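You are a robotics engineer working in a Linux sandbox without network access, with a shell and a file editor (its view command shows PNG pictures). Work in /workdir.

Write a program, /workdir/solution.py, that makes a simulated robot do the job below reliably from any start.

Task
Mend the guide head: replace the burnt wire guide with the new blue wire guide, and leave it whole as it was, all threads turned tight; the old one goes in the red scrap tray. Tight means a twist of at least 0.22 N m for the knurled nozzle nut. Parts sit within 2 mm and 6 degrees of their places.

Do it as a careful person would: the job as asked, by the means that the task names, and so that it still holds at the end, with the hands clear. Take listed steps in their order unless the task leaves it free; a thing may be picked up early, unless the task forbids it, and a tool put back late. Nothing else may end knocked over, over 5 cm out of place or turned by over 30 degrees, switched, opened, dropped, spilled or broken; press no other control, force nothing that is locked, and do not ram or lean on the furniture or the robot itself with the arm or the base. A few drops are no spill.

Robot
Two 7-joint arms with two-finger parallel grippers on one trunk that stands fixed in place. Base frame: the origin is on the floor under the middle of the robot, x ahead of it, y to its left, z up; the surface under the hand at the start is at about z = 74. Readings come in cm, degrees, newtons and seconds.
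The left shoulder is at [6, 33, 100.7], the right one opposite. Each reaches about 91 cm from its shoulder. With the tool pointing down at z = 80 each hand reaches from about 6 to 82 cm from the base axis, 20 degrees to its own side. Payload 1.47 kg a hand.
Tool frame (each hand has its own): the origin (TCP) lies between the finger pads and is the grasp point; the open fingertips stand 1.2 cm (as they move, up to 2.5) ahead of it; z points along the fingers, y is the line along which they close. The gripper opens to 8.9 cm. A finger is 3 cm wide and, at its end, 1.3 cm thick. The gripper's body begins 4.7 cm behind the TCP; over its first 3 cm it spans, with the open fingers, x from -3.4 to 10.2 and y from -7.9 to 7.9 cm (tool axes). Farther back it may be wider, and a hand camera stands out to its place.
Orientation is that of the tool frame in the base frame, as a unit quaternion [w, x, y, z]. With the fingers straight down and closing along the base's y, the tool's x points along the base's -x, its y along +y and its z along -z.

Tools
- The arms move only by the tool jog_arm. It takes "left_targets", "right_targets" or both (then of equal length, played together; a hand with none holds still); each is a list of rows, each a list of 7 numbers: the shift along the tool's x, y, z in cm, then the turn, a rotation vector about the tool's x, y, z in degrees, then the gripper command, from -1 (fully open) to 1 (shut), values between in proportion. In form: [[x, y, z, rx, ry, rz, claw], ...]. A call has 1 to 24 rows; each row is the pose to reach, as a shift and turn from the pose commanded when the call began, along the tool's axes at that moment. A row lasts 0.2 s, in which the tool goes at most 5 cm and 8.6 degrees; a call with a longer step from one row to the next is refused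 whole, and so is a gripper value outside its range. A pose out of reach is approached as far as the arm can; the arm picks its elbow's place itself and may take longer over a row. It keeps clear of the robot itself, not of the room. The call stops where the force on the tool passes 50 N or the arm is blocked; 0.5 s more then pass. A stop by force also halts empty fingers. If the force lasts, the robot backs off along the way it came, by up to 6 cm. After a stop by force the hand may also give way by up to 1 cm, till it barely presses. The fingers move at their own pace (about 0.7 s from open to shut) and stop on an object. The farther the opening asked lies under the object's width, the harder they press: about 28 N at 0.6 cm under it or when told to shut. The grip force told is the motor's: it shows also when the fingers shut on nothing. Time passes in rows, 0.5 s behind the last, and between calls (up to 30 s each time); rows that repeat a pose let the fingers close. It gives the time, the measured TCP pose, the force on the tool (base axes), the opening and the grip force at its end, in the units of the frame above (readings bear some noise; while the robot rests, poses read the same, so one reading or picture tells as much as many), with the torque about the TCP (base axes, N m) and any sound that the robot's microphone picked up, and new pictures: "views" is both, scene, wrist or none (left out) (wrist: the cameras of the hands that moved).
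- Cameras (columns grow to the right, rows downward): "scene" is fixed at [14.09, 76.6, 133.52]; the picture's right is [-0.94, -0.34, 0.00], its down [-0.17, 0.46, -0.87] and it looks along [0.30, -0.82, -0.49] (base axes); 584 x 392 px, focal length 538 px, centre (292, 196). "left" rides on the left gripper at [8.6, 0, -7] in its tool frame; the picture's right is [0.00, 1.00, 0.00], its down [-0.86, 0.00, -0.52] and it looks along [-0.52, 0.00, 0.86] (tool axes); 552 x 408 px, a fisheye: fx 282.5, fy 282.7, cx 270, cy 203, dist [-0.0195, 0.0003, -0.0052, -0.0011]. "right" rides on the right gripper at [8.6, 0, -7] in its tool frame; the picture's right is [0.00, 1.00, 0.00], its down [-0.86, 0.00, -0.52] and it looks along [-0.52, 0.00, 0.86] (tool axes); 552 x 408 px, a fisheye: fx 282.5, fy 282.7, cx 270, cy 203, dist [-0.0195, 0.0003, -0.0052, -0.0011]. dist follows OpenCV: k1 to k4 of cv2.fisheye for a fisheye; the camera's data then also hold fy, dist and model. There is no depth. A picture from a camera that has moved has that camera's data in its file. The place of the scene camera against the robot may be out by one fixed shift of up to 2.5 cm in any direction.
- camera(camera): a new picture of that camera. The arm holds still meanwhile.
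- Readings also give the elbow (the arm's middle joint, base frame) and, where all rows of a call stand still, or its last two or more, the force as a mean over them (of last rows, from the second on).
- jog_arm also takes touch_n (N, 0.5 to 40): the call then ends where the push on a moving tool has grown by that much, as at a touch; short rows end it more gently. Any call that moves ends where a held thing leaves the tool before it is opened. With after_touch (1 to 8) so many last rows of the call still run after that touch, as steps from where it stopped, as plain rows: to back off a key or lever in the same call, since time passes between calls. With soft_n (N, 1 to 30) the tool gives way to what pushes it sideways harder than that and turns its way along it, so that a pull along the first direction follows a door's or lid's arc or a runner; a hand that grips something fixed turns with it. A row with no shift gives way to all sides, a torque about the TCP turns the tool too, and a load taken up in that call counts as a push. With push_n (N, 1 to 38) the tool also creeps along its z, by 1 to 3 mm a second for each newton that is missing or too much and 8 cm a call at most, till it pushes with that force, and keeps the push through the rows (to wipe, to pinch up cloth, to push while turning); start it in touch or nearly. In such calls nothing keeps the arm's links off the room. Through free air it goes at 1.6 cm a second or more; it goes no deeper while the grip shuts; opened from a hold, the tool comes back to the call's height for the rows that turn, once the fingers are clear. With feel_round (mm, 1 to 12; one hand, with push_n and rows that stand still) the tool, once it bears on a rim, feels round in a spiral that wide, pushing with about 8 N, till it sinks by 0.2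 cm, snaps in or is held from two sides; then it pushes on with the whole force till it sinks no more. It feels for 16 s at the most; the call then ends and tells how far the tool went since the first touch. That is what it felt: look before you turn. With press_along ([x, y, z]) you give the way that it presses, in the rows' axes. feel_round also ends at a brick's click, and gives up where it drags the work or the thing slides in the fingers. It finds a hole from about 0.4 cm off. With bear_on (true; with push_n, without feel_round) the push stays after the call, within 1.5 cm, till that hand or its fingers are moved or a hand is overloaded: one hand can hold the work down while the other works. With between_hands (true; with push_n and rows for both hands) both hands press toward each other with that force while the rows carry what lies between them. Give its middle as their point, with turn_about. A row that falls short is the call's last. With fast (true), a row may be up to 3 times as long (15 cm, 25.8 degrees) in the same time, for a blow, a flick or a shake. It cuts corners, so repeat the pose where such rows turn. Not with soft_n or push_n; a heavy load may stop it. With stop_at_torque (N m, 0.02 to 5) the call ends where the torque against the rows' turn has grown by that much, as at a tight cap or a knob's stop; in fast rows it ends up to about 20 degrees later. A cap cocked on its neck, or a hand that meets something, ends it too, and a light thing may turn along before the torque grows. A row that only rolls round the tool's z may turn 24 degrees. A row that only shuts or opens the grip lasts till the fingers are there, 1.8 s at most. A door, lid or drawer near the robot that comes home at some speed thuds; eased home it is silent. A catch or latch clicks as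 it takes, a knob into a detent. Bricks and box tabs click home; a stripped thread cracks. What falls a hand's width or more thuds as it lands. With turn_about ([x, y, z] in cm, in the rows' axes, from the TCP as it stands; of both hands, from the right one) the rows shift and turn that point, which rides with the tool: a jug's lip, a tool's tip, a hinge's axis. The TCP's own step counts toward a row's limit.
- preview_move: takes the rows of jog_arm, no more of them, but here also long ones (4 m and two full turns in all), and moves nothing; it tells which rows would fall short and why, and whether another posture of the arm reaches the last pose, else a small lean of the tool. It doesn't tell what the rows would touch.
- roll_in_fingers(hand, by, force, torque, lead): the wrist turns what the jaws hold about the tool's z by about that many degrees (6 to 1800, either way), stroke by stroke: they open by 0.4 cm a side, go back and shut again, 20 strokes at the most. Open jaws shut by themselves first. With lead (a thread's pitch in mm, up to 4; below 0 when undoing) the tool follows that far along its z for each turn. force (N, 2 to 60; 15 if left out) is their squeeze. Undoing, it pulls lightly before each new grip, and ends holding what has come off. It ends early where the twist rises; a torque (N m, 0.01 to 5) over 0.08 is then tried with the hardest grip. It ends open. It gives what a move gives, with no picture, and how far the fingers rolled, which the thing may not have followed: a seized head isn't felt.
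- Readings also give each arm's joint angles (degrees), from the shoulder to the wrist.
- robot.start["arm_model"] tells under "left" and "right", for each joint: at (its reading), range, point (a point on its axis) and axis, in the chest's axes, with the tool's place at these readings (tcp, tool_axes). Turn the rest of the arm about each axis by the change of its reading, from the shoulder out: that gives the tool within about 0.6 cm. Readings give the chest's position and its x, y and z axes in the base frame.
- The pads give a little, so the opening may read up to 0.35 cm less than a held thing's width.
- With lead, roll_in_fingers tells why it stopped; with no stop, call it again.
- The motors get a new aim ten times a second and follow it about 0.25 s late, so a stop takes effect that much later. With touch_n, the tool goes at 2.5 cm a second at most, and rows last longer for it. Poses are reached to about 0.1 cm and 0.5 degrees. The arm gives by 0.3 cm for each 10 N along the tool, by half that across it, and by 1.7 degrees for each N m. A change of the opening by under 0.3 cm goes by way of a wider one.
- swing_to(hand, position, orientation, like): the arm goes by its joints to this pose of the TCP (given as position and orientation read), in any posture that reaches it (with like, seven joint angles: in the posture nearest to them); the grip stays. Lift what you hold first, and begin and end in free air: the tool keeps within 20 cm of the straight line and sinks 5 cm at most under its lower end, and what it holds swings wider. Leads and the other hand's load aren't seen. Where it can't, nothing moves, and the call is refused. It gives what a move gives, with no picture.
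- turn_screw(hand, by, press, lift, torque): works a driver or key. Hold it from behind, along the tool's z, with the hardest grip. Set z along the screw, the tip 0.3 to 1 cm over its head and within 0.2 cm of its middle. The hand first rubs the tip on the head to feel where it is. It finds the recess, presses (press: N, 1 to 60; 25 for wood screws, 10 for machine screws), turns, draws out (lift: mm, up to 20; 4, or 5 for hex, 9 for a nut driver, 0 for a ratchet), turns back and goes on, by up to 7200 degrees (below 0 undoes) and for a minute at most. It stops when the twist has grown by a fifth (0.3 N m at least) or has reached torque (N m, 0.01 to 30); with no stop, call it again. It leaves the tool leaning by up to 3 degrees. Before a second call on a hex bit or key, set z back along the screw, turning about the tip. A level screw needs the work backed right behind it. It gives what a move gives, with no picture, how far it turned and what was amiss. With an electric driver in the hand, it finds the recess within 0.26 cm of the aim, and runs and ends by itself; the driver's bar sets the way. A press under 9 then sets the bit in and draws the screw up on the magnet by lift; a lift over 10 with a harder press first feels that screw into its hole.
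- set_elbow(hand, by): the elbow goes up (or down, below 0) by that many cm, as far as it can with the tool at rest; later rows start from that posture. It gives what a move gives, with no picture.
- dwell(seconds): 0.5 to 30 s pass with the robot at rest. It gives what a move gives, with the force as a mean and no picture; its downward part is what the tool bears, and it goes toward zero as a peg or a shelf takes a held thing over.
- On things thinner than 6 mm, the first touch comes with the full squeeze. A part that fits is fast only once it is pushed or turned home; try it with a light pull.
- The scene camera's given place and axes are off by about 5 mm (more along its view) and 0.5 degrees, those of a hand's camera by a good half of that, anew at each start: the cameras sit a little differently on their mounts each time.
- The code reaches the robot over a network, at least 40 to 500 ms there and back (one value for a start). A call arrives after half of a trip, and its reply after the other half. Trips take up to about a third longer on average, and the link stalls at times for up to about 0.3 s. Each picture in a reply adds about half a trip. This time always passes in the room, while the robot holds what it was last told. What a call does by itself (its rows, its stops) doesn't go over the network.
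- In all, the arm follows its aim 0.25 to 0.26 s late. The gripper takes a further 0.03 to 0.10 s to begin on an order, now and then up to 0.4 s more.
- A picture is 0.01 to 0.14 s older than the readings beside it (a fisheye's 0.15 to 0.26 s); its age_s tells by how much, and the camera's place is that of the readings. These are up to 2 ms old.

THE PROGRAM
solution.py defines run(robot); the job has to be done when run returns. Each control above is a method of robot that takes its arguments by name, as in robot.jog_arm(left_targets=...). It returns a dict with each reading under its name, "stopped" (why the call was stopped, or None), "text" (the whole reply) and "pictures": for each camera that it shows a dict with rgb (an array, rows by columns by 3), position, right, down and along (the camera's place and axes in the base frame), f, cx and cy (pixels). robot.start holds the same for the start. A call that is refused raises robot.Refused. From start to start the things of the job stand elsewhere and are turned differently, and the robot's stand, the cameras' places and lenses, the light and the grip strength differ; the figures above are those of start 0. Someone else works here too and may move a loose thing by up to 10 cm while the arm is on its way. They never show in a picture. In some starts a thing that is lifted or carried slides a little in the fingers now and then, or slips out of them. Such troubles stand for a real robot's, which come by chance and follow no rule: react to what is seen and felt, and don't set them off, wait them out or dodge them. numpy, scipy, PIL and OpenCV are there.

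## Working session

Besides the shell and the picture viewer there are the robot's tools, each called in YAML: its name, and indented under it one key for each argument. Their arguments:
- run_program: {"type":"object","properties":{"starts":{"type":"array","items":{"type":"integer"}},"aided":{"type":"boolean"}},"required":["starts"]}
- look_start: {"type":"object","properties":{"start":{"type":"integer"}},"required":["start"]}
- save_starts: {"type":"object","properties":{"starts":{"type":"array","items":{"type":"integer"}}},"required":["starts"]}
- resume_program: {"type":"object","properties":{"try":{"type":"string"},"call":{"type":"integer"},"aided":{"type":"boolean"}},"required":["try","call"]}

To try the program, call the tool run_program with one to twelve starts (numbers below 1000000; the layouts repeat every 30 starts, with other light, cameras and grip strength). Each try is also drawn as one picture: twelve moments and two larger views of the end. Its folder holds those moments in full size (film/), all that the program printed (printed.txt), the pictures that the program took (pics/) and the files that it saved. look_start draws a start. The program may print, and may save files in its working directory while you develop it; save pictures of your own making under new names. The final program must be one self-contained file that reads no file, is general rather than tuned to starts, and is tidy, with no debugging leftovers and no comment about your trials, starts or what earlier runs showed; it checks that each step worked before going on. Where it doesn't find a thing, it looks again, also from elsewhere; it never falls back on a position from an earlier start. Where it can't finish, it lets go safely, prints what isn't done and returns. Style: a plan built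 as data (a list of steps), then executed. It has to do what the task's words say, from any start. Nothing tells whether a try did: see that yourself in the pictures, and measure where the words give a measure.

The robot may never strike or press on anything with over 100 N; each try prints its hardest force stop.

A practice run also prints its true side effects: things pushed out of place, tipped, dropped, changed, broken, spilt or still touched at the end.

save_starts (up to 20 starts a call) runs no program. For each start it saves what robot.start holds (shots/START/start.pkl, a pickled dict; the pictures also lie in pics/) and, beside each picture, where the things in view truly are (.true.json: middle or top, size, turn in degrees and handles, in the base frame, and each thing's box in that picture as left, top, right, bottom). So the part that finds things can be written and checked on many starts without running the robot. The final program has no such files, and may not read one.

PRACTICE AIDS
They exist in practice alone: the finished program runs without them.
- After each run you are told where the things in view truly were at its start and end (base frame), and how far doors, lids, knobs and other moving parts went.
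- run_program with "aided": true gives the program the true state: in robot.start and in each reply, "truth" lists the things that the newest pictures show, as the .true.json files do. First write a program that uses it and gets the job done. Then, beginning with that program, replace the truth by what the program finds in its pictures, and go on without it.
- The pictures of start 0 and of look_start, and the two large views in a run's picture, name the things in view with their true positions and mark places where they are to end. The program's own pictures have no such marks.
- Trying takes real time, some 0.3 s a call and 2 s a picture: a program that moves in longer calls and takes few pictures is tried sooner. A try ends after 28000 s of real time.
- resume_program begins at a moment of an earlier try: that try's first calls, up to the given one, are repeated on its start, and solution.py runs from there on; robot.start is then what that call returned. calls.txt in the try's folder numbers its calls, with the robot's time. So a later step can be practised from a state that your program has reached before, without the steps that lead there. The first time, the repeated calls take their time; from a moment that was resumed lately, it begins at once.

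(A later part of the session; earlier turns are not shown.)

```bash
cd /workdir && ls && wc -l src/* && cat src/1_data.py src/2_vision.py
```

```text
cr.py
cs.py
dev
ev.py
lg.py
mend.py
mont.py
o1.py
o2.py
o3.py
o4.py
pics
runs
shots
sm.py
solution.py
src
start0
t1.py
t2.py
t3.py
tab.py
vv.py
  154 src/1_data.py
  280 src/2_vision.py
  189 src/3_arm.py
  232 src/4_map.py
  531 src/5_job.py
    3 src/build.sh
 1389 total
"""Replaces the burnt wire guide of the guide head with the new blue one.

Lengths are in cm and angles in degrees. A part's pose is the middle of its foot and the
direction of its axis, both in the base frame.
"""
from dataclasses import dataclass
from functools import cached_property, lru_cache
from itertools import islice

import cv2
import numpy as np
from scipy import ndimage
from scipy.optimize import least_squares
from scipy.spatial.transform import Rotation

UP = np.array([0.0, 0.0, 1.0])
LEVEL = np.eye(3)[:2]

# Colours as (mean, spread) of log brightness against the board, log red/green, log blue/green.
COLOURS = {
    "board": ((0.0, -0.15, 0.12), (0.45, 0.06, 0.06)),
    "bench": ((0.05, -0.12, -0.13), (0.45, 0.06, 0.06)),
    "red": ((-0.7, 1.0, 0.0), (0.7, 0.3, 0.2)),
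    "black": ((-1.2, -0.03, 0.07), (0.45, 0.12, 0.1)),
    "white": ((0.3, 0.0, -0.03), (0.4, 0.05, 0.05)),
    "brass": ((0.1, 0.16, -0.6), (0.7, 0.12, 0.22)),
    "steel": ((0.1, -0.03, 0.02), (0.6, 0.08, 0.08)),
    "blue": ((-0.35, -0.35, 0.55), (0.5, 0.18, 0.15)),
    "burnt": ((-0.85, 0.3, -0.2), (0.45, 0.16, 0.12)),
}


@dataclass(eq=False)
class Part:
    """A turned part.

    `outline` runs from the foot outward and up, as (radius, height, colour of the next face).
    Standing, the part is gripped where it is `width` wide, with the fingertips `grip_height`
    over its foot. In the head its foot is `seat_height` over the board, and on the way there it
    has to be on the axis from `entry_depth` above.
    """
    name: str
    outline: tuple
    colour: str
    width: float
    grip_height: float
    seat_height: float
    entry_depth: float

    @property
    def height(self):
        return max(z for _, z, _ in self.outline)

    @property
    def radius(self):
        return max(r for r, _, _ in self.outline)

    @property
    def waist(self):
        """The height of the widest section, where the part can be gripped however it lies."""
        return np.mean([z for r, z, _ in self.outline if r == self.radius])

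    @property
    def tipping_angle(self):
        return np.degrees(np.arctan2(self.outline[1][0], self.height / 2))

    @cached_property
    def section(self):
        """The solid's half section as a mask in steps of 0.02 cm, with an empty border."""
        mask = np.zeros((160, 130), np.uint8)
        corners = np.array([(r / 0.02, z / 0.02 + 2) for r, z, _ in self.outline])
        cv2.fillPoly(mask, [corners.round().astype(np.int32)], 1)
        return cv2.erode(mask, np.ones((5, 5), np.uint8)) > 0


def guide_outline(body, band):
    return ((0, 0, body), (0.68, 0, body), (0.68, 1.4, body), (1.0, 1.4, body), (1.0, 1.7, body),
            (0.66, 1.7, body), (0.66, 2.06, band), (0.66, 2.8, body), (0.4, 2.9, band),
            (0, 2.9, None))


NUT = Part("nozzle nut",
           ((1.65, 0, "black"), (2.2, 0, "black"), (2.2, 2.46, "black"), (1.23, 2.46, "black"),
            (1.23, 2.3, "black"), (1.65, 2.3, "black")),
           "black", width=4.5, grip_height=0.35, seat_height=7.0, entry_depth=2.2)
NOZZLE = Part("jet nozzle",
              ((0.75, 0, "white"), (1.6, 0, "white"), (1.6, 0.28, "white"), (1.2, 0.28, "white"),
               (1.2, 1.7, "white"), (0.55, 2.8, "white"), (0.27, 2.8, None), (0.27, 1.0, None)),
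              "white", width=2.4, grip_height=0.5, seat_height=8.9, entry_depth=0.4)
RING = Part("retaining ring",
            ((1.05, 0, "brass"), (1.6, 0, "brass"), (1.6, 1.1, "brass"), (0.7, 1.1, None),
             (0.7, 0.35, "brass"), (1.05, 0.35, None)),
            "brass", width=3.2, grip_height=0.2, seat_height=7.8, entry_depth=1.5)
OLD_GUIDE = Part("burnt wire guide", guide_outline("burnt", "burnt"),
                 "burnt", width=1.3, grip_height=1.9, seat_height=6.4, entry_depth=1.4)
NEW_GUIDE = Part("blue wire guide", guide_outline("steel", "blue"),
                 "blue", width=1.3, grip_height=1.9, seat_height=6.4, entry_depth=1.4)

# Round marks of the head: place from the middle of its foot, and (radius, shade) outward.
SCREW = ((0.2, 0.0), (0.46, 1.0), (0.68, 0.1))
HOLE = ((0.27, 0.0), (0.5, 1.0))
HEAD_MARKS = (
    [(np.array([3.8 * a, 5.31 * b, 1.44]), SCREW) for a in (-1, 1) for b in (-1, 1)]
    + [(np.array([2.1 * a, 2.6 * b, 6.21]), HOLE) for a in (-1, 1) for b in (-1, 1)])
ORIFICE = (np.array([0.0, 0.0, 11.7]), ((0.3, 0.0), (0.52, 1.0)))
# Blocks that make up the head: half width, half length, height.
HEAD_BLOCKS = ((5.0, 6.5, 1.3), (3.6, 4.1, 2.1), (1.1, 6.1, 5.0), (3.0, 3.5, 6.2), (1.5, 1.5, 7.8))

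PLAN = [
    ("prepare",),
    ("unscrew", NUT),
    ("set_aside", NUT),
    ("set_aside", NOZZLE),
    ("set_aside", RING),
    ("scrap", OLD_GUIDE),
    ("fit", NEW_GUIDE),
    ("fit", RING),
    ("fit", NOZZLE),
    ("fit", NUT),
    ("tighten", NUT),
]


class Trouble(Exception):
    """A step went wrong. It is tried again, or the plan goes back to the step `redo`."""

    def __init__(self, reason, redo=None):
        super().__init__(reason)
        self.redo = redo


def unit(vector):
    return vector / np.linalg.norm(vector, axis=-1, keepdims=True)


def turn_z(angle):
    return Rotation.from_euler("z", angle, degrees=True).as_matrix()


def angle_between(a, b):
    return np.degrees(np.arccos(np.clip(a @ b, -1, 1)))


@dataclass
class Pose:
    foot: np.ndarray
    axis: np.ndarray

    def at(self, height):
        return self.foot + height * self.axis

    @property
    def tilt(self):
        return angle_between(self.axis, UP)


class View:
    """A hand camera's picture, placed by the tool's position and the camera's mount."""

    def __init__(self, picture, tcp, mount, board_colour=None):
        self.picture = picture
        self.tcp = tcp
        self.board_colour = board_colour
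        self.rgb = np.asarray(picture["rgb"], np.float32)
        self.given_axes = np.array([picture[key] for key in ("right", "down", "along")])
        self.fields = {}
        self.place(mount)

    def place(self, mount):
        """`mount` is the shift from the TCP and the turn of the camera, in its own axes."""
        self.origin = self.tcp + mount[:3] @ self.given_axes
        self.axes = Rotation.from_rotvec(mount[3:], degrees=True).as_matrix() @ self.given_axes

    def project(self, points):
        lens = self.picture
        local = (points - self.origin) @ self.axes.T
        off_axis = np.hypot(local[..., 0], local[..., 1]) + 1e-9
        angle = np.arctan2(off_axis, local[..., 2])
        bent = angle * np.polyval([*lens["dist"][::-1], 1.0], np.minimum(angle, 1.3) ** 2)
        scale = (bent / off_axis)[..., None] * (lens["f"], lens["fy"])
        return local[..., :2] * scale + (lens["cx"], lens["cy"])

    def sample(self, image, points):
        """The values of `image` where a rows x columns array of points shows; 0 outside it."""
        pixels = self.project(points).astype(np.float32)
        return cv2.remap(image, pixels, None, cv2.INTER_LINEAR)

    @cached_property
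    def logs(self):
        red, green, blue = np.log(cv2.GaussianBlur(self.rgb, (0, 0), 0.7) + 4).transpose(2, 0, 1)
        return np.dstack([green, red - green, blue - green])

    def balance(self):
        """Takes the board's colour from this picture, by way of the green bench round it."""
        logs = self.logs[self.logs[..., 0] > 3.6]
        green = logs[logs[:, 1] + logs[:, 2] < -0.14]
        guess = np.median(green, axis=0) - COLOURS["bench"][0] + COLOURS["board"][0]
        blue = logs[np.linalg.norm((logs - guess)[:, 1:], axis=1) < 0.08]
        self.board_colour = np.median(blue, axis=0) if len(blue) > 2000 else guess
        return self.board_colour

    def likeness(self, colour):
        """How well each pixel fits one of COLOURS, from 0 to 1."""
        if colour not in self.fields:
            mean, spread = COLOURS[colour]
            balanced = self.logs - self.board_colour + COLOURS["board"][0]
            distance = (((balanced - mean) / spread) ** 2).sum(axis=2)
            self.fields[colour] = (1 / (1 + (distance / 4) ** 2)).astype(np.float32)
        return self.fields[colour]

    def edges(self, blur):
        """Edges as a field of doubled-angle vectors whose length tends to 1 at strong ones."""
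        if blur not in self.fields:
            smooth = cv2.GaussianBlur(self.rgb, (0, 0), 0.7)
            level = cv2.GaussianBlur(self.rgb.mean(axis=2), (0, 0), 4) + 25
            dy, dx = np.gradient(smooth, axis=(0, 1)) / level[..., None]
            xx, xy, yy = (dx * dx).mean(axis=2), (dx * dy).mean(axis=2), (dy * dy).mean(axis=2)
            strength = xx + yy + 1e-9
            crest = np.maximum(cv2.dilate(strength, np.ones((3, 3), np.uint8)), strength)
            field = np.dstack([xx - yy, 2 * xy]) / (crest + 0.03 ** 2)[..., None]
            if blur:
                field = cv2.GaussianBlur(field, (0, 0), blur) * np.sqrt(1 + blur ** 2)
            self.fields[blur] = field
        return self.fields[blur]


def level_grid(centre, half, step):
    """Points of a level square round `centre`: x along the columns, y along the rows."""
    ticks = np.arange(-round(half / step), round(half / step) + 1) * step
    x, y = np.meshgrid(ticks, ticks)
    return centre + np.dstack([x, y, np.zeros_like(x)])


def match_mark(view, centre, shades, reach, step):
    """Correlation of a round mark with the picture over a level square round `centre`."""
    margin = round(shades[-1][0] / step) * step
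    radius = np.linalg.norm(level_grid(np.zeros(3), margin, step), axis=2)
    pattern = np.full(radius.shape, shades[-1][1])
    for edge, shade in shades[-2::-1]:
        pattern += (shade - pattern) * (0.5 + 0.5 * np.tanh((edge - radius) / 0.06))
    inside = radius <= shades[-1][0]
    pattern = np.where(inside, pattern - pattern[inside].mean(), 0)
    image = view.sample(view.rgb.mean(axis=2), level_grid(centre, reach + margin, step))

    def slide(values, kernel):
        return cv2.matchTemplate(values, kernel.astype(np.float32), cv2.TM_CCORR)

    variance = slide(image ** 2, inside) / inside.sum() - (slide(image, inside) / inside.sum()) ** 2
    noise = 4.0 ** 2
    return slide(image, pattern) / np.sqrt((variance + noise) * inside.sum() * (pattern ** 2).sum())


def find_mark(view, centre, shades, reach):
    """The pixel of a round mark near `centre`, or None."""
    step = 0.03
    reach = round(reach / step) * step
    scores = match_mark(view, centre, shades, reach, step)
    if scores.max() < 0.62:
        return None
    peak = np.maximum(scores - scores.max() + 0.05, 0)
    grid = level_grid(centre, reach, step)
    return view.project((grid * peak[..., None]).sum(axis=(0, 1)) / peak.sum())


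@dataclass
class Head:
    foot: np.ndarray
    yaw: float

    def point(self, place):
        return self.foot + turn_z(self.yaw) @ place

    def seat(self, part):
        return Pose(self.foot + part.seat_height * UP, UP)


def spot_head(view, centre, reach):
    """The best fit of the head's pattern of marks near `centre`, with its score."""
    step, margin = 0.1, 7.0
    maps = {shades: cv2.dilate(match_mark(view, centre + place[2] * UP, shades, reach + margin, step),
                               np.ones((5, 5), np.uint8)).clip(0.2, 1) ** 2
            for place, shades in (HEAD_MARKS[0], HEAD_MARKS[-1])}
    grid = level_grid(centre, reach, step)
    size, best = len(grid), (0.0, None)
    for yaw in range(-90, 90, 2):
        total = 0
        for place, shades in HEAD_MARKS:
            column, row = (((turn_z(yaw) @ place)[:2] + margin) / step).round().astype(int)
            total = total + maps[shades][row:row + size, column:column + size] / len(HEAD_MARKS)
        if total.max() > best[0]:
            best = (total.max(), Head(grid[np.unravel_index(total.argmax(), total.shape)], yaw))
    return best


def adjust_head(head, views, mount, marks, calibrate):
    """Fits the head, and with `calibrate` its height and the mount too, to the marks in views.

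    Returns the head, the mount and the number of marks that agree with them.
    """
    start = np.r_[head.foot[:2], head.yaw, head.foot[2], mount]
    free = len(start) if calibrate else 3
    doubt = np.array([5, 5, 20, 1, 1, 1, 1, 1, 1, 1])[:free]

    def unpack(values):
        values = np.r_[values, start[free:]]
        for view in views:
            view.place(values[4:])
        return Head(values[[0, 1, 3]], values[2]), values[4:]

    def errors(values):
        trial, _ = unpack(values)
        misses = [view.project(trial.point(place)) - pixel for view, place, pixel in sightings]
        return np.r_[np.ravel(misses), (values - start[:free]) / doubt]

    values = start[:free]
    for reach in (1.0, 0.5, 0.3) if calibrate else (0.6, 0.3):
        head, _ = unpack(values)
        sightings = [(view, place, find_mark(view, head.point(place), shades, reach))
                     for view in views for place, shades in marks]
        sightings = [sighting for sighting in sightings if sighting[2] is not None]
        values = least_squares(errors, values, loss="cauchy", f_scale=2 * reach).x
    misses = np.linalg.norm(errors(values)[:-free].reshape(-1, 2), axis=1)
    return (*unpack(values), int((misses < 1.2).sum()))


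def visible_shape(part, pose, eye):
    """What `eye` sees of a part, from its middle: edge points, their tangents, coloured points."""
    away = eye - pose.foot
    eye_z = away @ pose.axis
    front = unit(away - eye_z * pose.axis + 1e-6)
    frame = np.array([front, np.cross(pose.axis, front), pose.axis])
    eye = frame @ away

    def round_axis(radius, height, angles):
        return np.stack(np.broadcast_arrays(radius * np.cos(angles), radius * np.sin(angles), height), -1)

    def circle(radius, spacing):
        return np.linspace(0, 2 * np.pi, round(2 * np.pi * radius / spacing), endpoint=False)

    def seen(points):
        ray = points + np.arange(0.08, 4.5, 0.08)[:, None, None] * unit(eye - points)
        row = (ray[..., 2] / 0.02 + 2.5).astype(int).clip(0, part.section.shape[0] - 1)
        column = (np.hypot(ray[..., 0], ray[..., 1]) / 0.02 + 0.5).astype(int)
        return ~part.section[row, column.clip(0, part.section.shape[1] - 1)].any(axis=0)

    edges, tangents, spots, colours = [], [], [], []
    for (r0, z0, colour), (r1, z1, _) in zip(part.outline, part.outline[1:] + part.outline[:1]):
        angles = circle(r0, 0.3)
        edges.append(round_axis(r0, z0, angles))
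        tangents.append(round_axis(1.0, 0.0, angles + np.pi / 2))
        length = np.hypot(r1 - r0, z1 - z0)
        shares = (np.arange(round(length / 0.3)) + 0.5) / max(round(length / 0.3), 1)
        graze = (r0 + (r1 - r0) * (eye_z - z0) / (z1 - z0)) / eye[0] if z1 > z0 else 2
        for angle in (np.arccos(graze), -np.arccos(graze)) if abs(graze) < 1 else ():
            edges.append(round_axis(r0 + (r1 - r0) * shares, z0 + (z1 - z0) * shares, angle))
            tangents.append(round_axis((r1 - r0) / length + 0 * shares, (z1 - z0) / length, angle))
        for share in shares[::2] + (0.5 * shares[0] if len(shares) > 1 else 0) if colour else ():
            radius = r0 + (r1 - r0) * share
            spots.append(round_axis(radius, z0 + (z1 - z0) * share, circle(radius, 0.5)))
            colours += [colour] * len(spots[-1])
    edges, tangents, spots = np.vstack(edges), np.vstack(tangents), np.vstack(spots)
    edge_seen, spot_seen, middle = seen(edges), seen(spots), part.height / 2 * UP
    return ((edges[edge_seen] - middle) @ frame, tangents[edge_seen] @ frame,
            (spots[spot_seen] - middle) @ frame, np.array(colours)[spot_seen])


def rate(part, pose, view, shifts, turns=None, blur=0):
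    """How well the part's edges and colours show when shifted and turned from `pose`."""
    edges, tangents, spots, colours = visible_shape(part, pose, view.origin)
    middle = pose.at(part.height / 2)
    along = unit(view.project(middle + edges + 0.02 * tangents) - view.project(middle + edges))
    wanted = np.c_[along[:, 1] ** 2 - along[:, 0] ** 2, -2 * along[:, 0] * along[:, 1]]

    def placed(points):
        turned = points if turns is None else points @ turns.as_matrix().transpose(0, 2, 1)
        return middle + shifts[:, None] + turned

    edge_score = (view.sample(view.edges(blur), placed(edges)) * wanted).sum(axis=2).mean(axis=1)
    colour_score = sum(view.sample(view.likeness(colour), placed(spots[colours == colour])).mean(axis=1)
                       for colour in set(colours)) / len(set(colours))
    return edge_score, colour_score


def score(part, pose, views, shifts=np.zeros((1, 3)), turns=None, blur=0):
    """The mean over `views` of the edge rating, weighted by the colour rating."""
    ratings = [rate(part, pose, view, shifts, turns, blur) for view in views]
    return np.mean([edge * (0.2 + np.minimum(colour, 0.8)) for edge, colour in ratings], axis=0)


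def best_shift(part, pose, views, directions, reach, step, blur=0):
    """The best pose on a lattice spanned by `directions` round `pose`, with its score."""
    ticks = np.arange(-round(reach / step), round(reach / step) + 1) * step
    lattice = np.stack(np.meshgrid(*[ticks] * len(directions)), -1).reshape(-1, len(directions))
    shifts = lattice @ np.array(directions)
    scores = score(part, pose, views, shifts, blur=blur)
    return scores.max(), Pose(pose.foot + shifts[scores.argmax()], pose.axis)


def slide_fit(part, pose, views, directions, reach):
    """Fits a part that can only have moved along `directions`, by at most `reach`."""
    _, pose = best_shift(part, pose, views, directions, reach, 0.1, blur=1)
    return best_shift(part, pose, views, directions, 0.15, 0.015)


def polish(part, pose, views, rounds):
    """Improves place and axis by random trials; `rounds` holds (spread, blur) for each round."""
    random = np.random.default_rng(0)
    for spread, blur in rounds:
        trials = random.normal(size=(150, 6)) * spread
        trials[0] = 0
        turns = Rotation.from_rotvec(40 * trials[:, 3:], degrees=True)
        scores = score(part, pose, views, trials[:, :3], turns, blur)
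        best = trials[np.argsort(scores)[-4:]].mean(axis=0)
        axis = Rotation.from_rotvec(40 * best[3:], degrees=True).apply(pose.axis)
        pose = Pose(pose.at(part.height / 2) + best[:3] - part.height / 2 * axis, axis)
    return score(part, pose, views)[0], pose


def all_axes(spacing):
    axes = [UP, -UP]
    for tilt in np.radians(np.arange(1, 7) * 180 / 7):
        for turn in np.linspace(0, 2 * np.pi, round(360 * np.sin(tilt) / spacing), endpoint=False):
            axes.append(np.array([np.sin(tilt) * np.cos(turn), np.sin(tilt) * np.sin(turn), np.cos(tilt)]))
    return axes


def free_fit(part, middle, views, spacing, keep):
    """Fits a part that lies anyhow with its middle near `middle`; gives the score and the pose."""
    rough = [best_shift(part, Pose(middle - part.height / 2 * axis, axis), views, np.eye(3), 0.9, 0.3, 2)
             for axis in all_axes(spacing)]
    chosen = rough[:2] + sorted(rough[2:], key=lambda fit: -fit[0])[:keep]
    rounds = [(0.2, 2), (0.15, 1), (0.1, 1), (0.07, 1), (0.05, 0)]
    _, pose = max((polish(part, pose, views, rounds) for _, pose in chosen), key=lambda fit: fit[0])
    return polish(part, pose, views, [(0.06, 0), (0.04, 0), (0.03, 0), (0.02, 0)])
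```

```bash
cd /workdir && cat src/3_arm.py src/4_map.py
```

```text
FULL_OPENING = 8.9
THREAD_PITCH = 0.15


def fingertip_reach(opening):
    """How far the fingertips stand ahead of the TCP."""
    return np.interp(opening, (0, 2, 3.2, 4.4, 5.5, 7, 8.9), (2.45, 2.52, 2.48, 2.36, 2.2, 1.87, 1.2))


def heading(yaw):
    return turn_z(yaw)[:, 0]


@dataclass
class Stance:
    """A tool pose with the fingers closing level.

    The camera looks toward `yaw`; a positive `pitch` swings the fingers that way and the camera down.
    """
    position: np.ndarray
    yaw: float
    pitch: float = 0.0

    @property
    def axes(self):
        turn = Rotation.from_euler("ZY", (self.yaw, -self.pitch), degrees=True)
        return turn.as_matrix() * (-1, 1, -1)

    def shifted(self, shift):
        return Stance(self.position + shift, self.yaw, self.pitch)

    def at_height(self, z):
        return self.shifted((z - self.position[2]) * UP)

    def toward(self, other, share):
        return Stance(self.position + share * (other.position - self.position),
                      self.yaw + share * (other.yaw - self.yaw),
                      self.pitch + share * (other.pitch - self.pitch))


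class Arm:
    """One arm with its gripper and camera."""

    def __init__(self, robot, side):
        self.robot = robot
        self.side = side
        self.sign = 1 if side == "left" else -1
        self.shoulder = np.array([6.0, 33.0 * self.sign, 100.7])
        self.reading = robot.start
        self.opening = FULL_OPENING
        self.held_width = None
        self.first_view = View(robot.start["pictures"][side], self.position, np.zeros(6))
        offset = self.first_view.picture["position"] - self.position
        self.mount = np.r_[self.first_view.given_axes @ offset, 0, 0, 0]
        self.first_view.place(self.mount)
        self.board_colour = self.first_view.balance()

    def read(self, name):
        return np.array(self.reading[f"{self.side}_{name}"], float)

    @property
    def position(self):
        return self.read("position")

    @property
    def axes(self):
        return Rotation.from_quat(np.roll(self.read("orientation"), -1)).as_matrix()

    @property
    def stance(self):
        """The measured pose, with the yaw counted through the wrist's own turn."""
        _, across, along = self.axes.T
        yaw = np.degrees(np.arctan2(-across[0], across[1]))
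        pitch = np.degrees(np.arctan2(along @ heading(yaw), -along[2]))
        by_wrist = self.yaw_for(self.position, self.read("joint angles")[-1] + 180)
        return Stance(self.position, yaw + 360 * round((by_wrist - yaw) / 360), pitch)

    def yaw_for(self, position, twist):
        """The yaw at which the wrist is `twist` degrees into its range of one full turn."""
        x, y, _ = position - self.shoulder
        return np.degrees(np.arctan2(y, x)) + self.sign * twist

    def twist(self, stance):
        return self.sign * (stance.yaw - self.yaw_for(stance.position, 0)) % 360

    def over(self, position, twist=50, pitch=0.0):
        return Stance(position, self.yaw_for(position, twist), pitch)

    def stretch(self, stance):
        """The distance from the shoulder to the wrist."""
        return np.linalg.norm(stance.position - 24.7 * stance.axes[:, 2] - self.shoulder)

    def reaches(self, stance):
        return 31 < self.stretch(stance) < 71 and 20 < self.twist(stance) < 340

    def within_reach(self, stance):
        """The stance, drawn toward the shoulder as far as needed."""
        inward = unit((self.shoulder - stance.position) * (1, 1, 0))
        while self.stretch(stance) > 70:
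            stance = stance.shifted(inward)
        return stance

    def jog(self, rows, views="none", **options):
        """Plays rows of shift and turn; tells whether the call was stopped."""
        claw = 1 - 2 * self.opening / FULL_OPENING
        targets = {f"{self.side}_targets": [[*map(float, row), float(claw)] for row in rows]}
        self.reading = self.robot.jog_arm(**targets, views=views, **options)
        stopped = self.reading["stopped"]
        if self.held_width and (self.read("width") < self.held_width - 0.3 or "left the tool" in (stopped or "")):
            self.reading = self.robot.dwell(seconds=2)
            self.held_width = float(self.read("width")) if self.read("width") > 0.5 else None
            raise Trouble("the part shifted in the fingers" if self.held_width else "the part slipped out")
        return bool(stopped)

    def look(self):
        self.jog(np.zeros((1, 6)), views="wrist")
        return View(self.reading["pictures"][self.side], self.position, self.mount, self.board_colour)

    def set_opening(self, opening):
        self.held_width = None
        if opening != self.opening:
            self.opening = min(opening, FULL_OPENING)
            self.jog(np.zeros((1, 6)))

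    def grip(self, narrowest, widest):
        """Shuts the fingers and checks the width of what they hold."""
        before = self.opening
        self.set_opening(0)
        self.jog(np.zeros((2, 6)))
        if not narrowest - 0.35 < self.read("width") < widest + 0.25:
            self.set_opening(before)
            raise Trouble("the fingers did not close on the part")
        self.held_width = float(self.read("width"))

    def unwound(self, stance):
        """The same pose with its yaw inside the wrist's range."""
        return Stance(stance.position, self.yaw_for(stance.position, self.twist(stance)), stance.pitch)

    def rows_to(self, goal, step):
        """The first rows of the straight way to `goal`, and whether they are all of it."""
        start, axes, goal = self.stance, self.axes, self.unwound(goal)
        error = Rotation.from_matrix(start.axes.T @ axes).as_rotvec()
        turn = np.hypot(goal.yaw - start.yaw, goal.pitch - start.pitch) + np.degrees(np.linalg.norm(error))
        count = int(max(np.linalg.norm(goal.position - start.position) / step, turn / 8)) + 1
        rows = []
        for share in np.arange(1, min(count, 22) + 1) / count:
            stance = start.toward(goal, share)
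            turned = Rotation.from_matrix(axes.T @ stance.axes) * Rotation.from_rotvec(error * (1 - share))
            rows.append([*(stance.position - start.position) @ axes, *turned.as_rotvec(degrees=True)])
        return rows, count <= 22

    def feel_to(self, goal, step=0.15, force=4):
        """Moves slowly toward `goal`; tells whether something was touched on the way."""
        for _ in range(20):
            rows, complete = self.rows_to(goal, step)
            if self.jog(rows, touch_n=force):
                return True
            if complete:
                break
        return False

    def move(self, goal, tolerance=0.6):
        """Moves through free air and checks the arrival, unless `tolerance` is None."""
        for _ in range(6):
            rows, complete = self.rows_to(goal, 3.0)
            if self.jog(rows + rows[-1:]):
                raise Trouble("the arm met something on its way")
            if complete:
                break
        if tolerance is None:
            return
        for _ in range(4):
            if np.linalg.norm(self.position - goal.position) < tolerance:
                break
            rows, _ = self.rows_to(goal, 1.0)
            self.jog(rows + rows[-1:])
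        turned = Rotation.from_matrix(self.axes.T @ goal.axes).magnitude()
        if np.linalg.norm(self.position - goal.position) > 0.6 or np.degrees(turned) > 4:
            raise Trouble("the arm fell short of its goal")

    def roll(self, angle, step, lead=0.0, **options):
        """Turns the tool about its z, following a thread of pitch `lead`."""
        angles = np.linspace(0, angle, int(np.ceil(abs(angle) / step)) + 1)[1:]
        return self.jog([[0, 0, lead * turned / 360, 0, 0, turned] for turned in angles], **options)

    def rest(self):
        self.move(self.over(np.array([28.0, 45.0 * self.sign, 110.0])), tolerance=None)


CELL = 0.25


def disc(radius):
    size = 2 * round(radius / CELL) + 1
    return cv2.getStructuringElement(cv2.MORPH_ELLIPSE, (size, size))


def distance_from(mask):
    return ndimage.distance_transform_edt(~mask) * CELL


def largest_patch(mask):
    labels, count = ndimage.label(mask)
    return labels == 1 + np.bincount(labels.ravel())[1:].argmax() if count else mask


def rectangle(centre, yaw, half_x, half_y):
    corners = np.array([(-1, -1, 0), (1, -1, 0), (1, 1, 0), (-1, 1, 0)]) * (half_x, half_y, 0)
    return centre + corners @ turn_z(yaw).T


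def surface_points(part, pose):
    """Points round all the rims of a part."""
    first = unit(np.cross(pose.axis, (0.48, 0.64, 0.6)))
    angles = np.radians(np.arange(0, 360, 20))[:, None]
    ring = np.cos(angles) * first + np.sin(angles) * np.cross(pose.axis, first)
    return np.vstack([pose.at(z) + r * ring for r, z, _ in part.outline])


def board_points(view, centre):
    """Where the view shows the blue board, as points at the height of `centre`."""
    grid = level_grid(centre, 60, 0.5)
    blue = view.sample(view.likeness("board"), grid) > 0.5
    return grid[largest_patch(ndimage.binary_opening(blue, iterations=4))]


def find_tray(views, centre):
    """The red tray's middle and the yaw of its long side, or None."""
    grid, found = level_grid(centre, 45, CELL), []
    for view in views:
        red = [view.sample(view.likeness("red"), grid + z * UP) > 0.25 for z in (0, 2.4)]
        patch = largest_patch(ndimage.binary_closing(red[0], iterations=2)
                              & ndimage.binary_closing(red[1], iterations=2))
        if patch.sum() * CELL ** 2 > 40:
            middle, size, yaw = cv2.minAreaRect(grid[patch][:, :2].astype(np.float32))
            misfit = abs(max(size) - 9.8) + abs(min(size) - 7.8)
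            found.append((misfit, np.array([*middle, centre[2]]), yaw + 90 * (size[0] < size[1])))
    misfit, *tray = min(found, key=lambda entry: entry[0], default=(np.inf,))
    return tray if misfit < 2.5 else None


class Ground:
    """The board, the bench and the unnamed things on them, as heights on a grid round the head."""

    def __init__(self, views, head, tray, poses):
        self.grid = level_grid(head.foot, 45, CELL)
        self.z = head.foot[2]
        blue = np.any([view.sample(view.likeness("board"), self.grid) > 0.5 for view in views], axis=0)
        green = np.any([view.sample(view.likeness("bench"), self.grid - UP) > 0.5 for view in views], axis=0)
        self.board = self.footprint(self.grid[largest_patch(ndimage.binary_opening(blue, iterations=4))])
        self.level = np.where(self.board, self.z, self.z - 1).astype(np.float32)
        known = self.footprint(rectangle(head.foot, head.yaw, 6.2, 7.7))
        if tray:
            known |= self.footprint(rectangle(*tray, 5.6, 4.6))
        for part, pose in poses.items():
            known |= np.all([self.shadow(surface_points(part, pose), view.origin) for view in views], axis=0)
        self.taken = ndimage.binary_opening(~(blue | green | known), iterations=2)
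        # Things on the board are low; off it they may rise steeply, as the standing leaflet does.
        rise = 1.9 + 2.5 * (distance_from(self.board) - 3).clip(0, 10)
        self.heights = np.where(self.taken, self.z + rise, self.level).astype(np.float32)

    def cells(self, points):
        """Row and column of each point."""
        index = ((points - self.grid[0, 0]) / CELL).round().astype(int).clip(0, len(self.grid) - 1)
        return index[..., 1], index[..., 0]

    def footprint(self, points):
        mask = np.zeros(self.grid.shape[:2], np.uint8)
        cv2.fillConvexPoly(mask, cv2.convexHull(np.c_[self.cells(points)[::-1]].astype(np.int32)), 1)
        return mask > 0

    def shadow(self, points, eye):
        """The cells that `points` hide from `eye`, with a margin."""
        cast = eye + (points - eye) * ((eye[2] - self.z) / (eye[2] - points[:, 2:]))
        return cv2.dilate(self.footprint(cast).astype(np.uint8), disc(0.75)) > 0


def lattice(xs, ys, zs, step):
    ticks = [np.linspace(low, high, int(np.ceil((high - low) / step)) + 1) for low, high in (xs, ys, zs)]
    return np.stack(np.meshgrid(*ticks), -1).reshape(-1, 3)


@lru_cache(maxsize=None)
def hand_points(opening):
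    """Points that fill the fingertips, and points that fill the rest of the hand, in the tool frame."""
    tip, inner = fingertip_reach(opening), opening / 2
    tips = lattice((-1.5, 1.5), (inner, inner + 1.3), (tip - 2.5, tip), 0.5)
    links = lattice((-1.5, 1.5), (inner, inner + 3.2), (-4.7, tip - 2.5), 1.1)
    body = lattice((-3.4, 10.2), (-7.9, 7.9), (-7.7, -4.7), 1.5)
    back = lattice((-5.2, 11.0), (-7.9, 7.9), (-12.0, -8.0), 2.0)
    wrist = lattice((-5.5, 5.5), (-5.5, 5.5), (-28.0, -14.0), 2.8)
    return np.vstack([tips, tips * (1, -1, 1)]), np.vstack([links, links * (1, -1, 1), body, back, wrist])


class Obstacles:
    """The ground with the head, the tray and the given parts on it."""

    def __init__(self, ground, head, tray, poses):
        self.ground = ground
        self.heights = ground.heights.copy()
        self.grown = {}
        for half_x, half_y, height in HEAD_BLOCKS:
            self.add(ground.footprint(rectangle(head.foot, head.yaw, half_x, half_y)), ground.z + height)
        if tray:
            outer, inner = (ground.footprint(rectangle(*tray, 5 - wall, 4 - wall)) for wall in (0, 0.6))
            self.add(outer & ~inner, ground.z + (2.6 if ground.board[outer].all() else 3.3))
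        for part, pose in poses.items():
            points = surface_points(part, pose)
            self.add(ground.footprint(points), points[:, 2].max())

    def add(self, mask, height):
        self.heights[mask] = np.maximum(self.heights[mask], height)

    def gap(self, points, margin):
        """How far the points stay over everything within `margin` of them."""
        if margin not in self.grown:
            self.grown[margin] = cv2.dilate(self.heights, disc(margin))
        return (points[:, 2] - self.grown[margin][self.ground.cells(points)]).min()

    def hand_gap(self, stance, opening, margin):
        tips, rest = (stance.position + points @ stance.axes.T for points in hand_points(opening))
        return min(self.gap(tips, margin), self.gap(rest, margin + 0.5) - 0.3)

    def room(self, stance, opening):
        """The widest sideways margin that the hand has in a stance; 0 if it does not fit."""
        room = 0
        for margin in (0.25, 0.5, 1.0, 1.5):
            if self.hand_gap(stance, opening, margin) < 0:
                break
            room = margin
        return room

    def free_places(self, arm, head):
        """Level places with space round them, the handiest first."""
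        ground = self.ground
        free = distance_from(self.heights > ground.level)
        from_edge = np.maximum(distance_from(ground.board), distance_from(~ground.board))
        from_head = np.linalg.norm((ground.grid - head.foot)[..., :2], axis=2)
        from_shoulder = np.linalg.norm((ground.grid - arm.shoulder)[..., :2], axis=2)
        cost = (from_head + 4 * (6.5 - free).clip(0) + 3 * (4.5 - from_edge).clip(0) + 10 * ~ground.board
                + 3 * (from_shoulder - 63).clip(0) + 3 * (37 - from_shoulder).clip(0))
        cost[(free < 3.5) | (from_edge < 2.5) | (from_head < 11.5) | (from_shoulder > 68)] = np.inf
        while np.isfinite(cost).any():
            cell = np.unravel_index(cost.argmin(), cost.shape)
            yield np.r_[ground.grid[cell][:2], ground.level[cell]]
            cost[np.linalg.norm(ground.grid - ground.grid[cell], axis=2) < 4] = np.inf


def likely_places(part, views, obstacles, count):
    """The places in space where the views agree on a patch of the part's colour and size."""
    ground = obstacles.ground
    near_surface = distance_from(~ground.taken | ground.board) < 2.5
    highest = cv2.dilate(np.where(ground.taken, ground.z, obstacles.heights).astype(np.float32), disc(2)) + 3.5
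    lowest = cv2.erode(np.where(ground.taken, ground.level, obstacles.heights), disc(1))
    levels, size = ground.z + np.arange(-0.4, 12.5, 0.7), min(part.width, 3) / 2 / CELL
    volume = []
    for z in levels:
        patches = []
        for view in views:
            colour = view.sample(view.likeness(part.colour), ground.grid + (z - ground.z) * UP)
            patch = cv2.GaussianBlur(colour, (0, 0), 0.6 * size) - cv2.GaussianBlur(colour, (0, 0), 1.8 * size)
            patches.append(np.sqrt(patch.clip(0)))
        volume.append(np.sort(patches, axis=0)[-3:].mean(axis=0) * (near_surface & (lowest < z) & (z < highest)))
    volume, places = np.array(volume), []
    while len(places) < count and volume.max() > 0.1:
        level, *cell = np.unravel_index(volume.argmax(), volume.shape)
        places.append(np.r_[ground.grid[tuple(cell)][:2], levels[level]])
        near = np.linalg.norm((ground.grid - places[-1])[..., :2], axis=2) < 0.8 + part.radius
        volume[max(level - 4, 0):level + 5, near] = 0
    return places


PITCH_LIMITS = (-62, 33)


@dataclass
class Grasp:
    """A way to take a part; `put_pitch` is the pitch at which to set it down again."""
    stance: Stance
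    opening: float
    width: float
    put_pitch: float
    leaves_upright: bool
    cost: float


def grasps(part, pose, arm, obstacles):
    """All ways to take a part however it lies, the best first: those that can stand it up lead."""
    found = []
    standing = min(pose.tilt, 180 - pose.tilt) < 7
    bearing = np.degrees(np.arctan2(pose.axis[1], pose.axis[0]))
    for yaw in arm.yaw_for(pose.foot, 50) + np.arange(0, 360, 15) if standing else (bearing, bearing + 180):
        lean = np.degrees(np.arctan2(pose.axis @ heading(yaw), pose.axis[2]))
        for pitch in (*range(-60, 31, 5), PITCH_LIMITS[0], PITCH_LIMITS[1]):
            put_pitch = np.clip(pitch + lean, *PITCH_LIMITS)
            left = abs(pitch + lean - put_pitch)
            upright = left < 0.35 * part.tipping_angle
            if not upright:
                wanted = pitch + lean - np.copysign(90, lean) if abs(lean) > 120 else pitch
                put_pitch = np.clip(wanted, *PITCH_LIMITS)
                left = abs(wanted - put_pitch)
            if abs(pitch + lean) <= 15:
                width, holds = part.width, [(part.grip_height + 0.3, 0.0, 0.3, 0.0)]
            else:
                width = 2 * part.radius
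                holds = [(part.waist, side, depth, 0.8 - min(depth, 1.5 - abs(side)))
                         for side in (-1.15, -0.7, 0, 0.7, 1.15) for depth in (0.27, 0.5, 0.8)]
            axes = Stance(pose.foot, yaw, pitch).axes
            for height, side, depth, weakness in holds:
                stance = Stance(pose.at(height) - axes @ (side, 0, fingertip_reach(width) - depth), yaw, pitch)
                if not (arm.reaches(stance) and arm.stretch(stance.shifted(6 * UP)) < 71.5):
                    continue
                for slack in (1.6, 0.8):
                    room = obstacles.room(stance, width + slack)
                    if room:
                        cost = (20 * (not upright) + 3 * weakness + left / 5 + abs(pitch) / 20 + (pitch != 0)
                                + abs(arm.twist(stance) - 50) / 400 - 2 * min(room, slack))
                        found.append(Grasp(stance, width + slack, width, put_pitch, upright, cost))
    return sorted(found, key=lambda grasp: grasp.cost)
```

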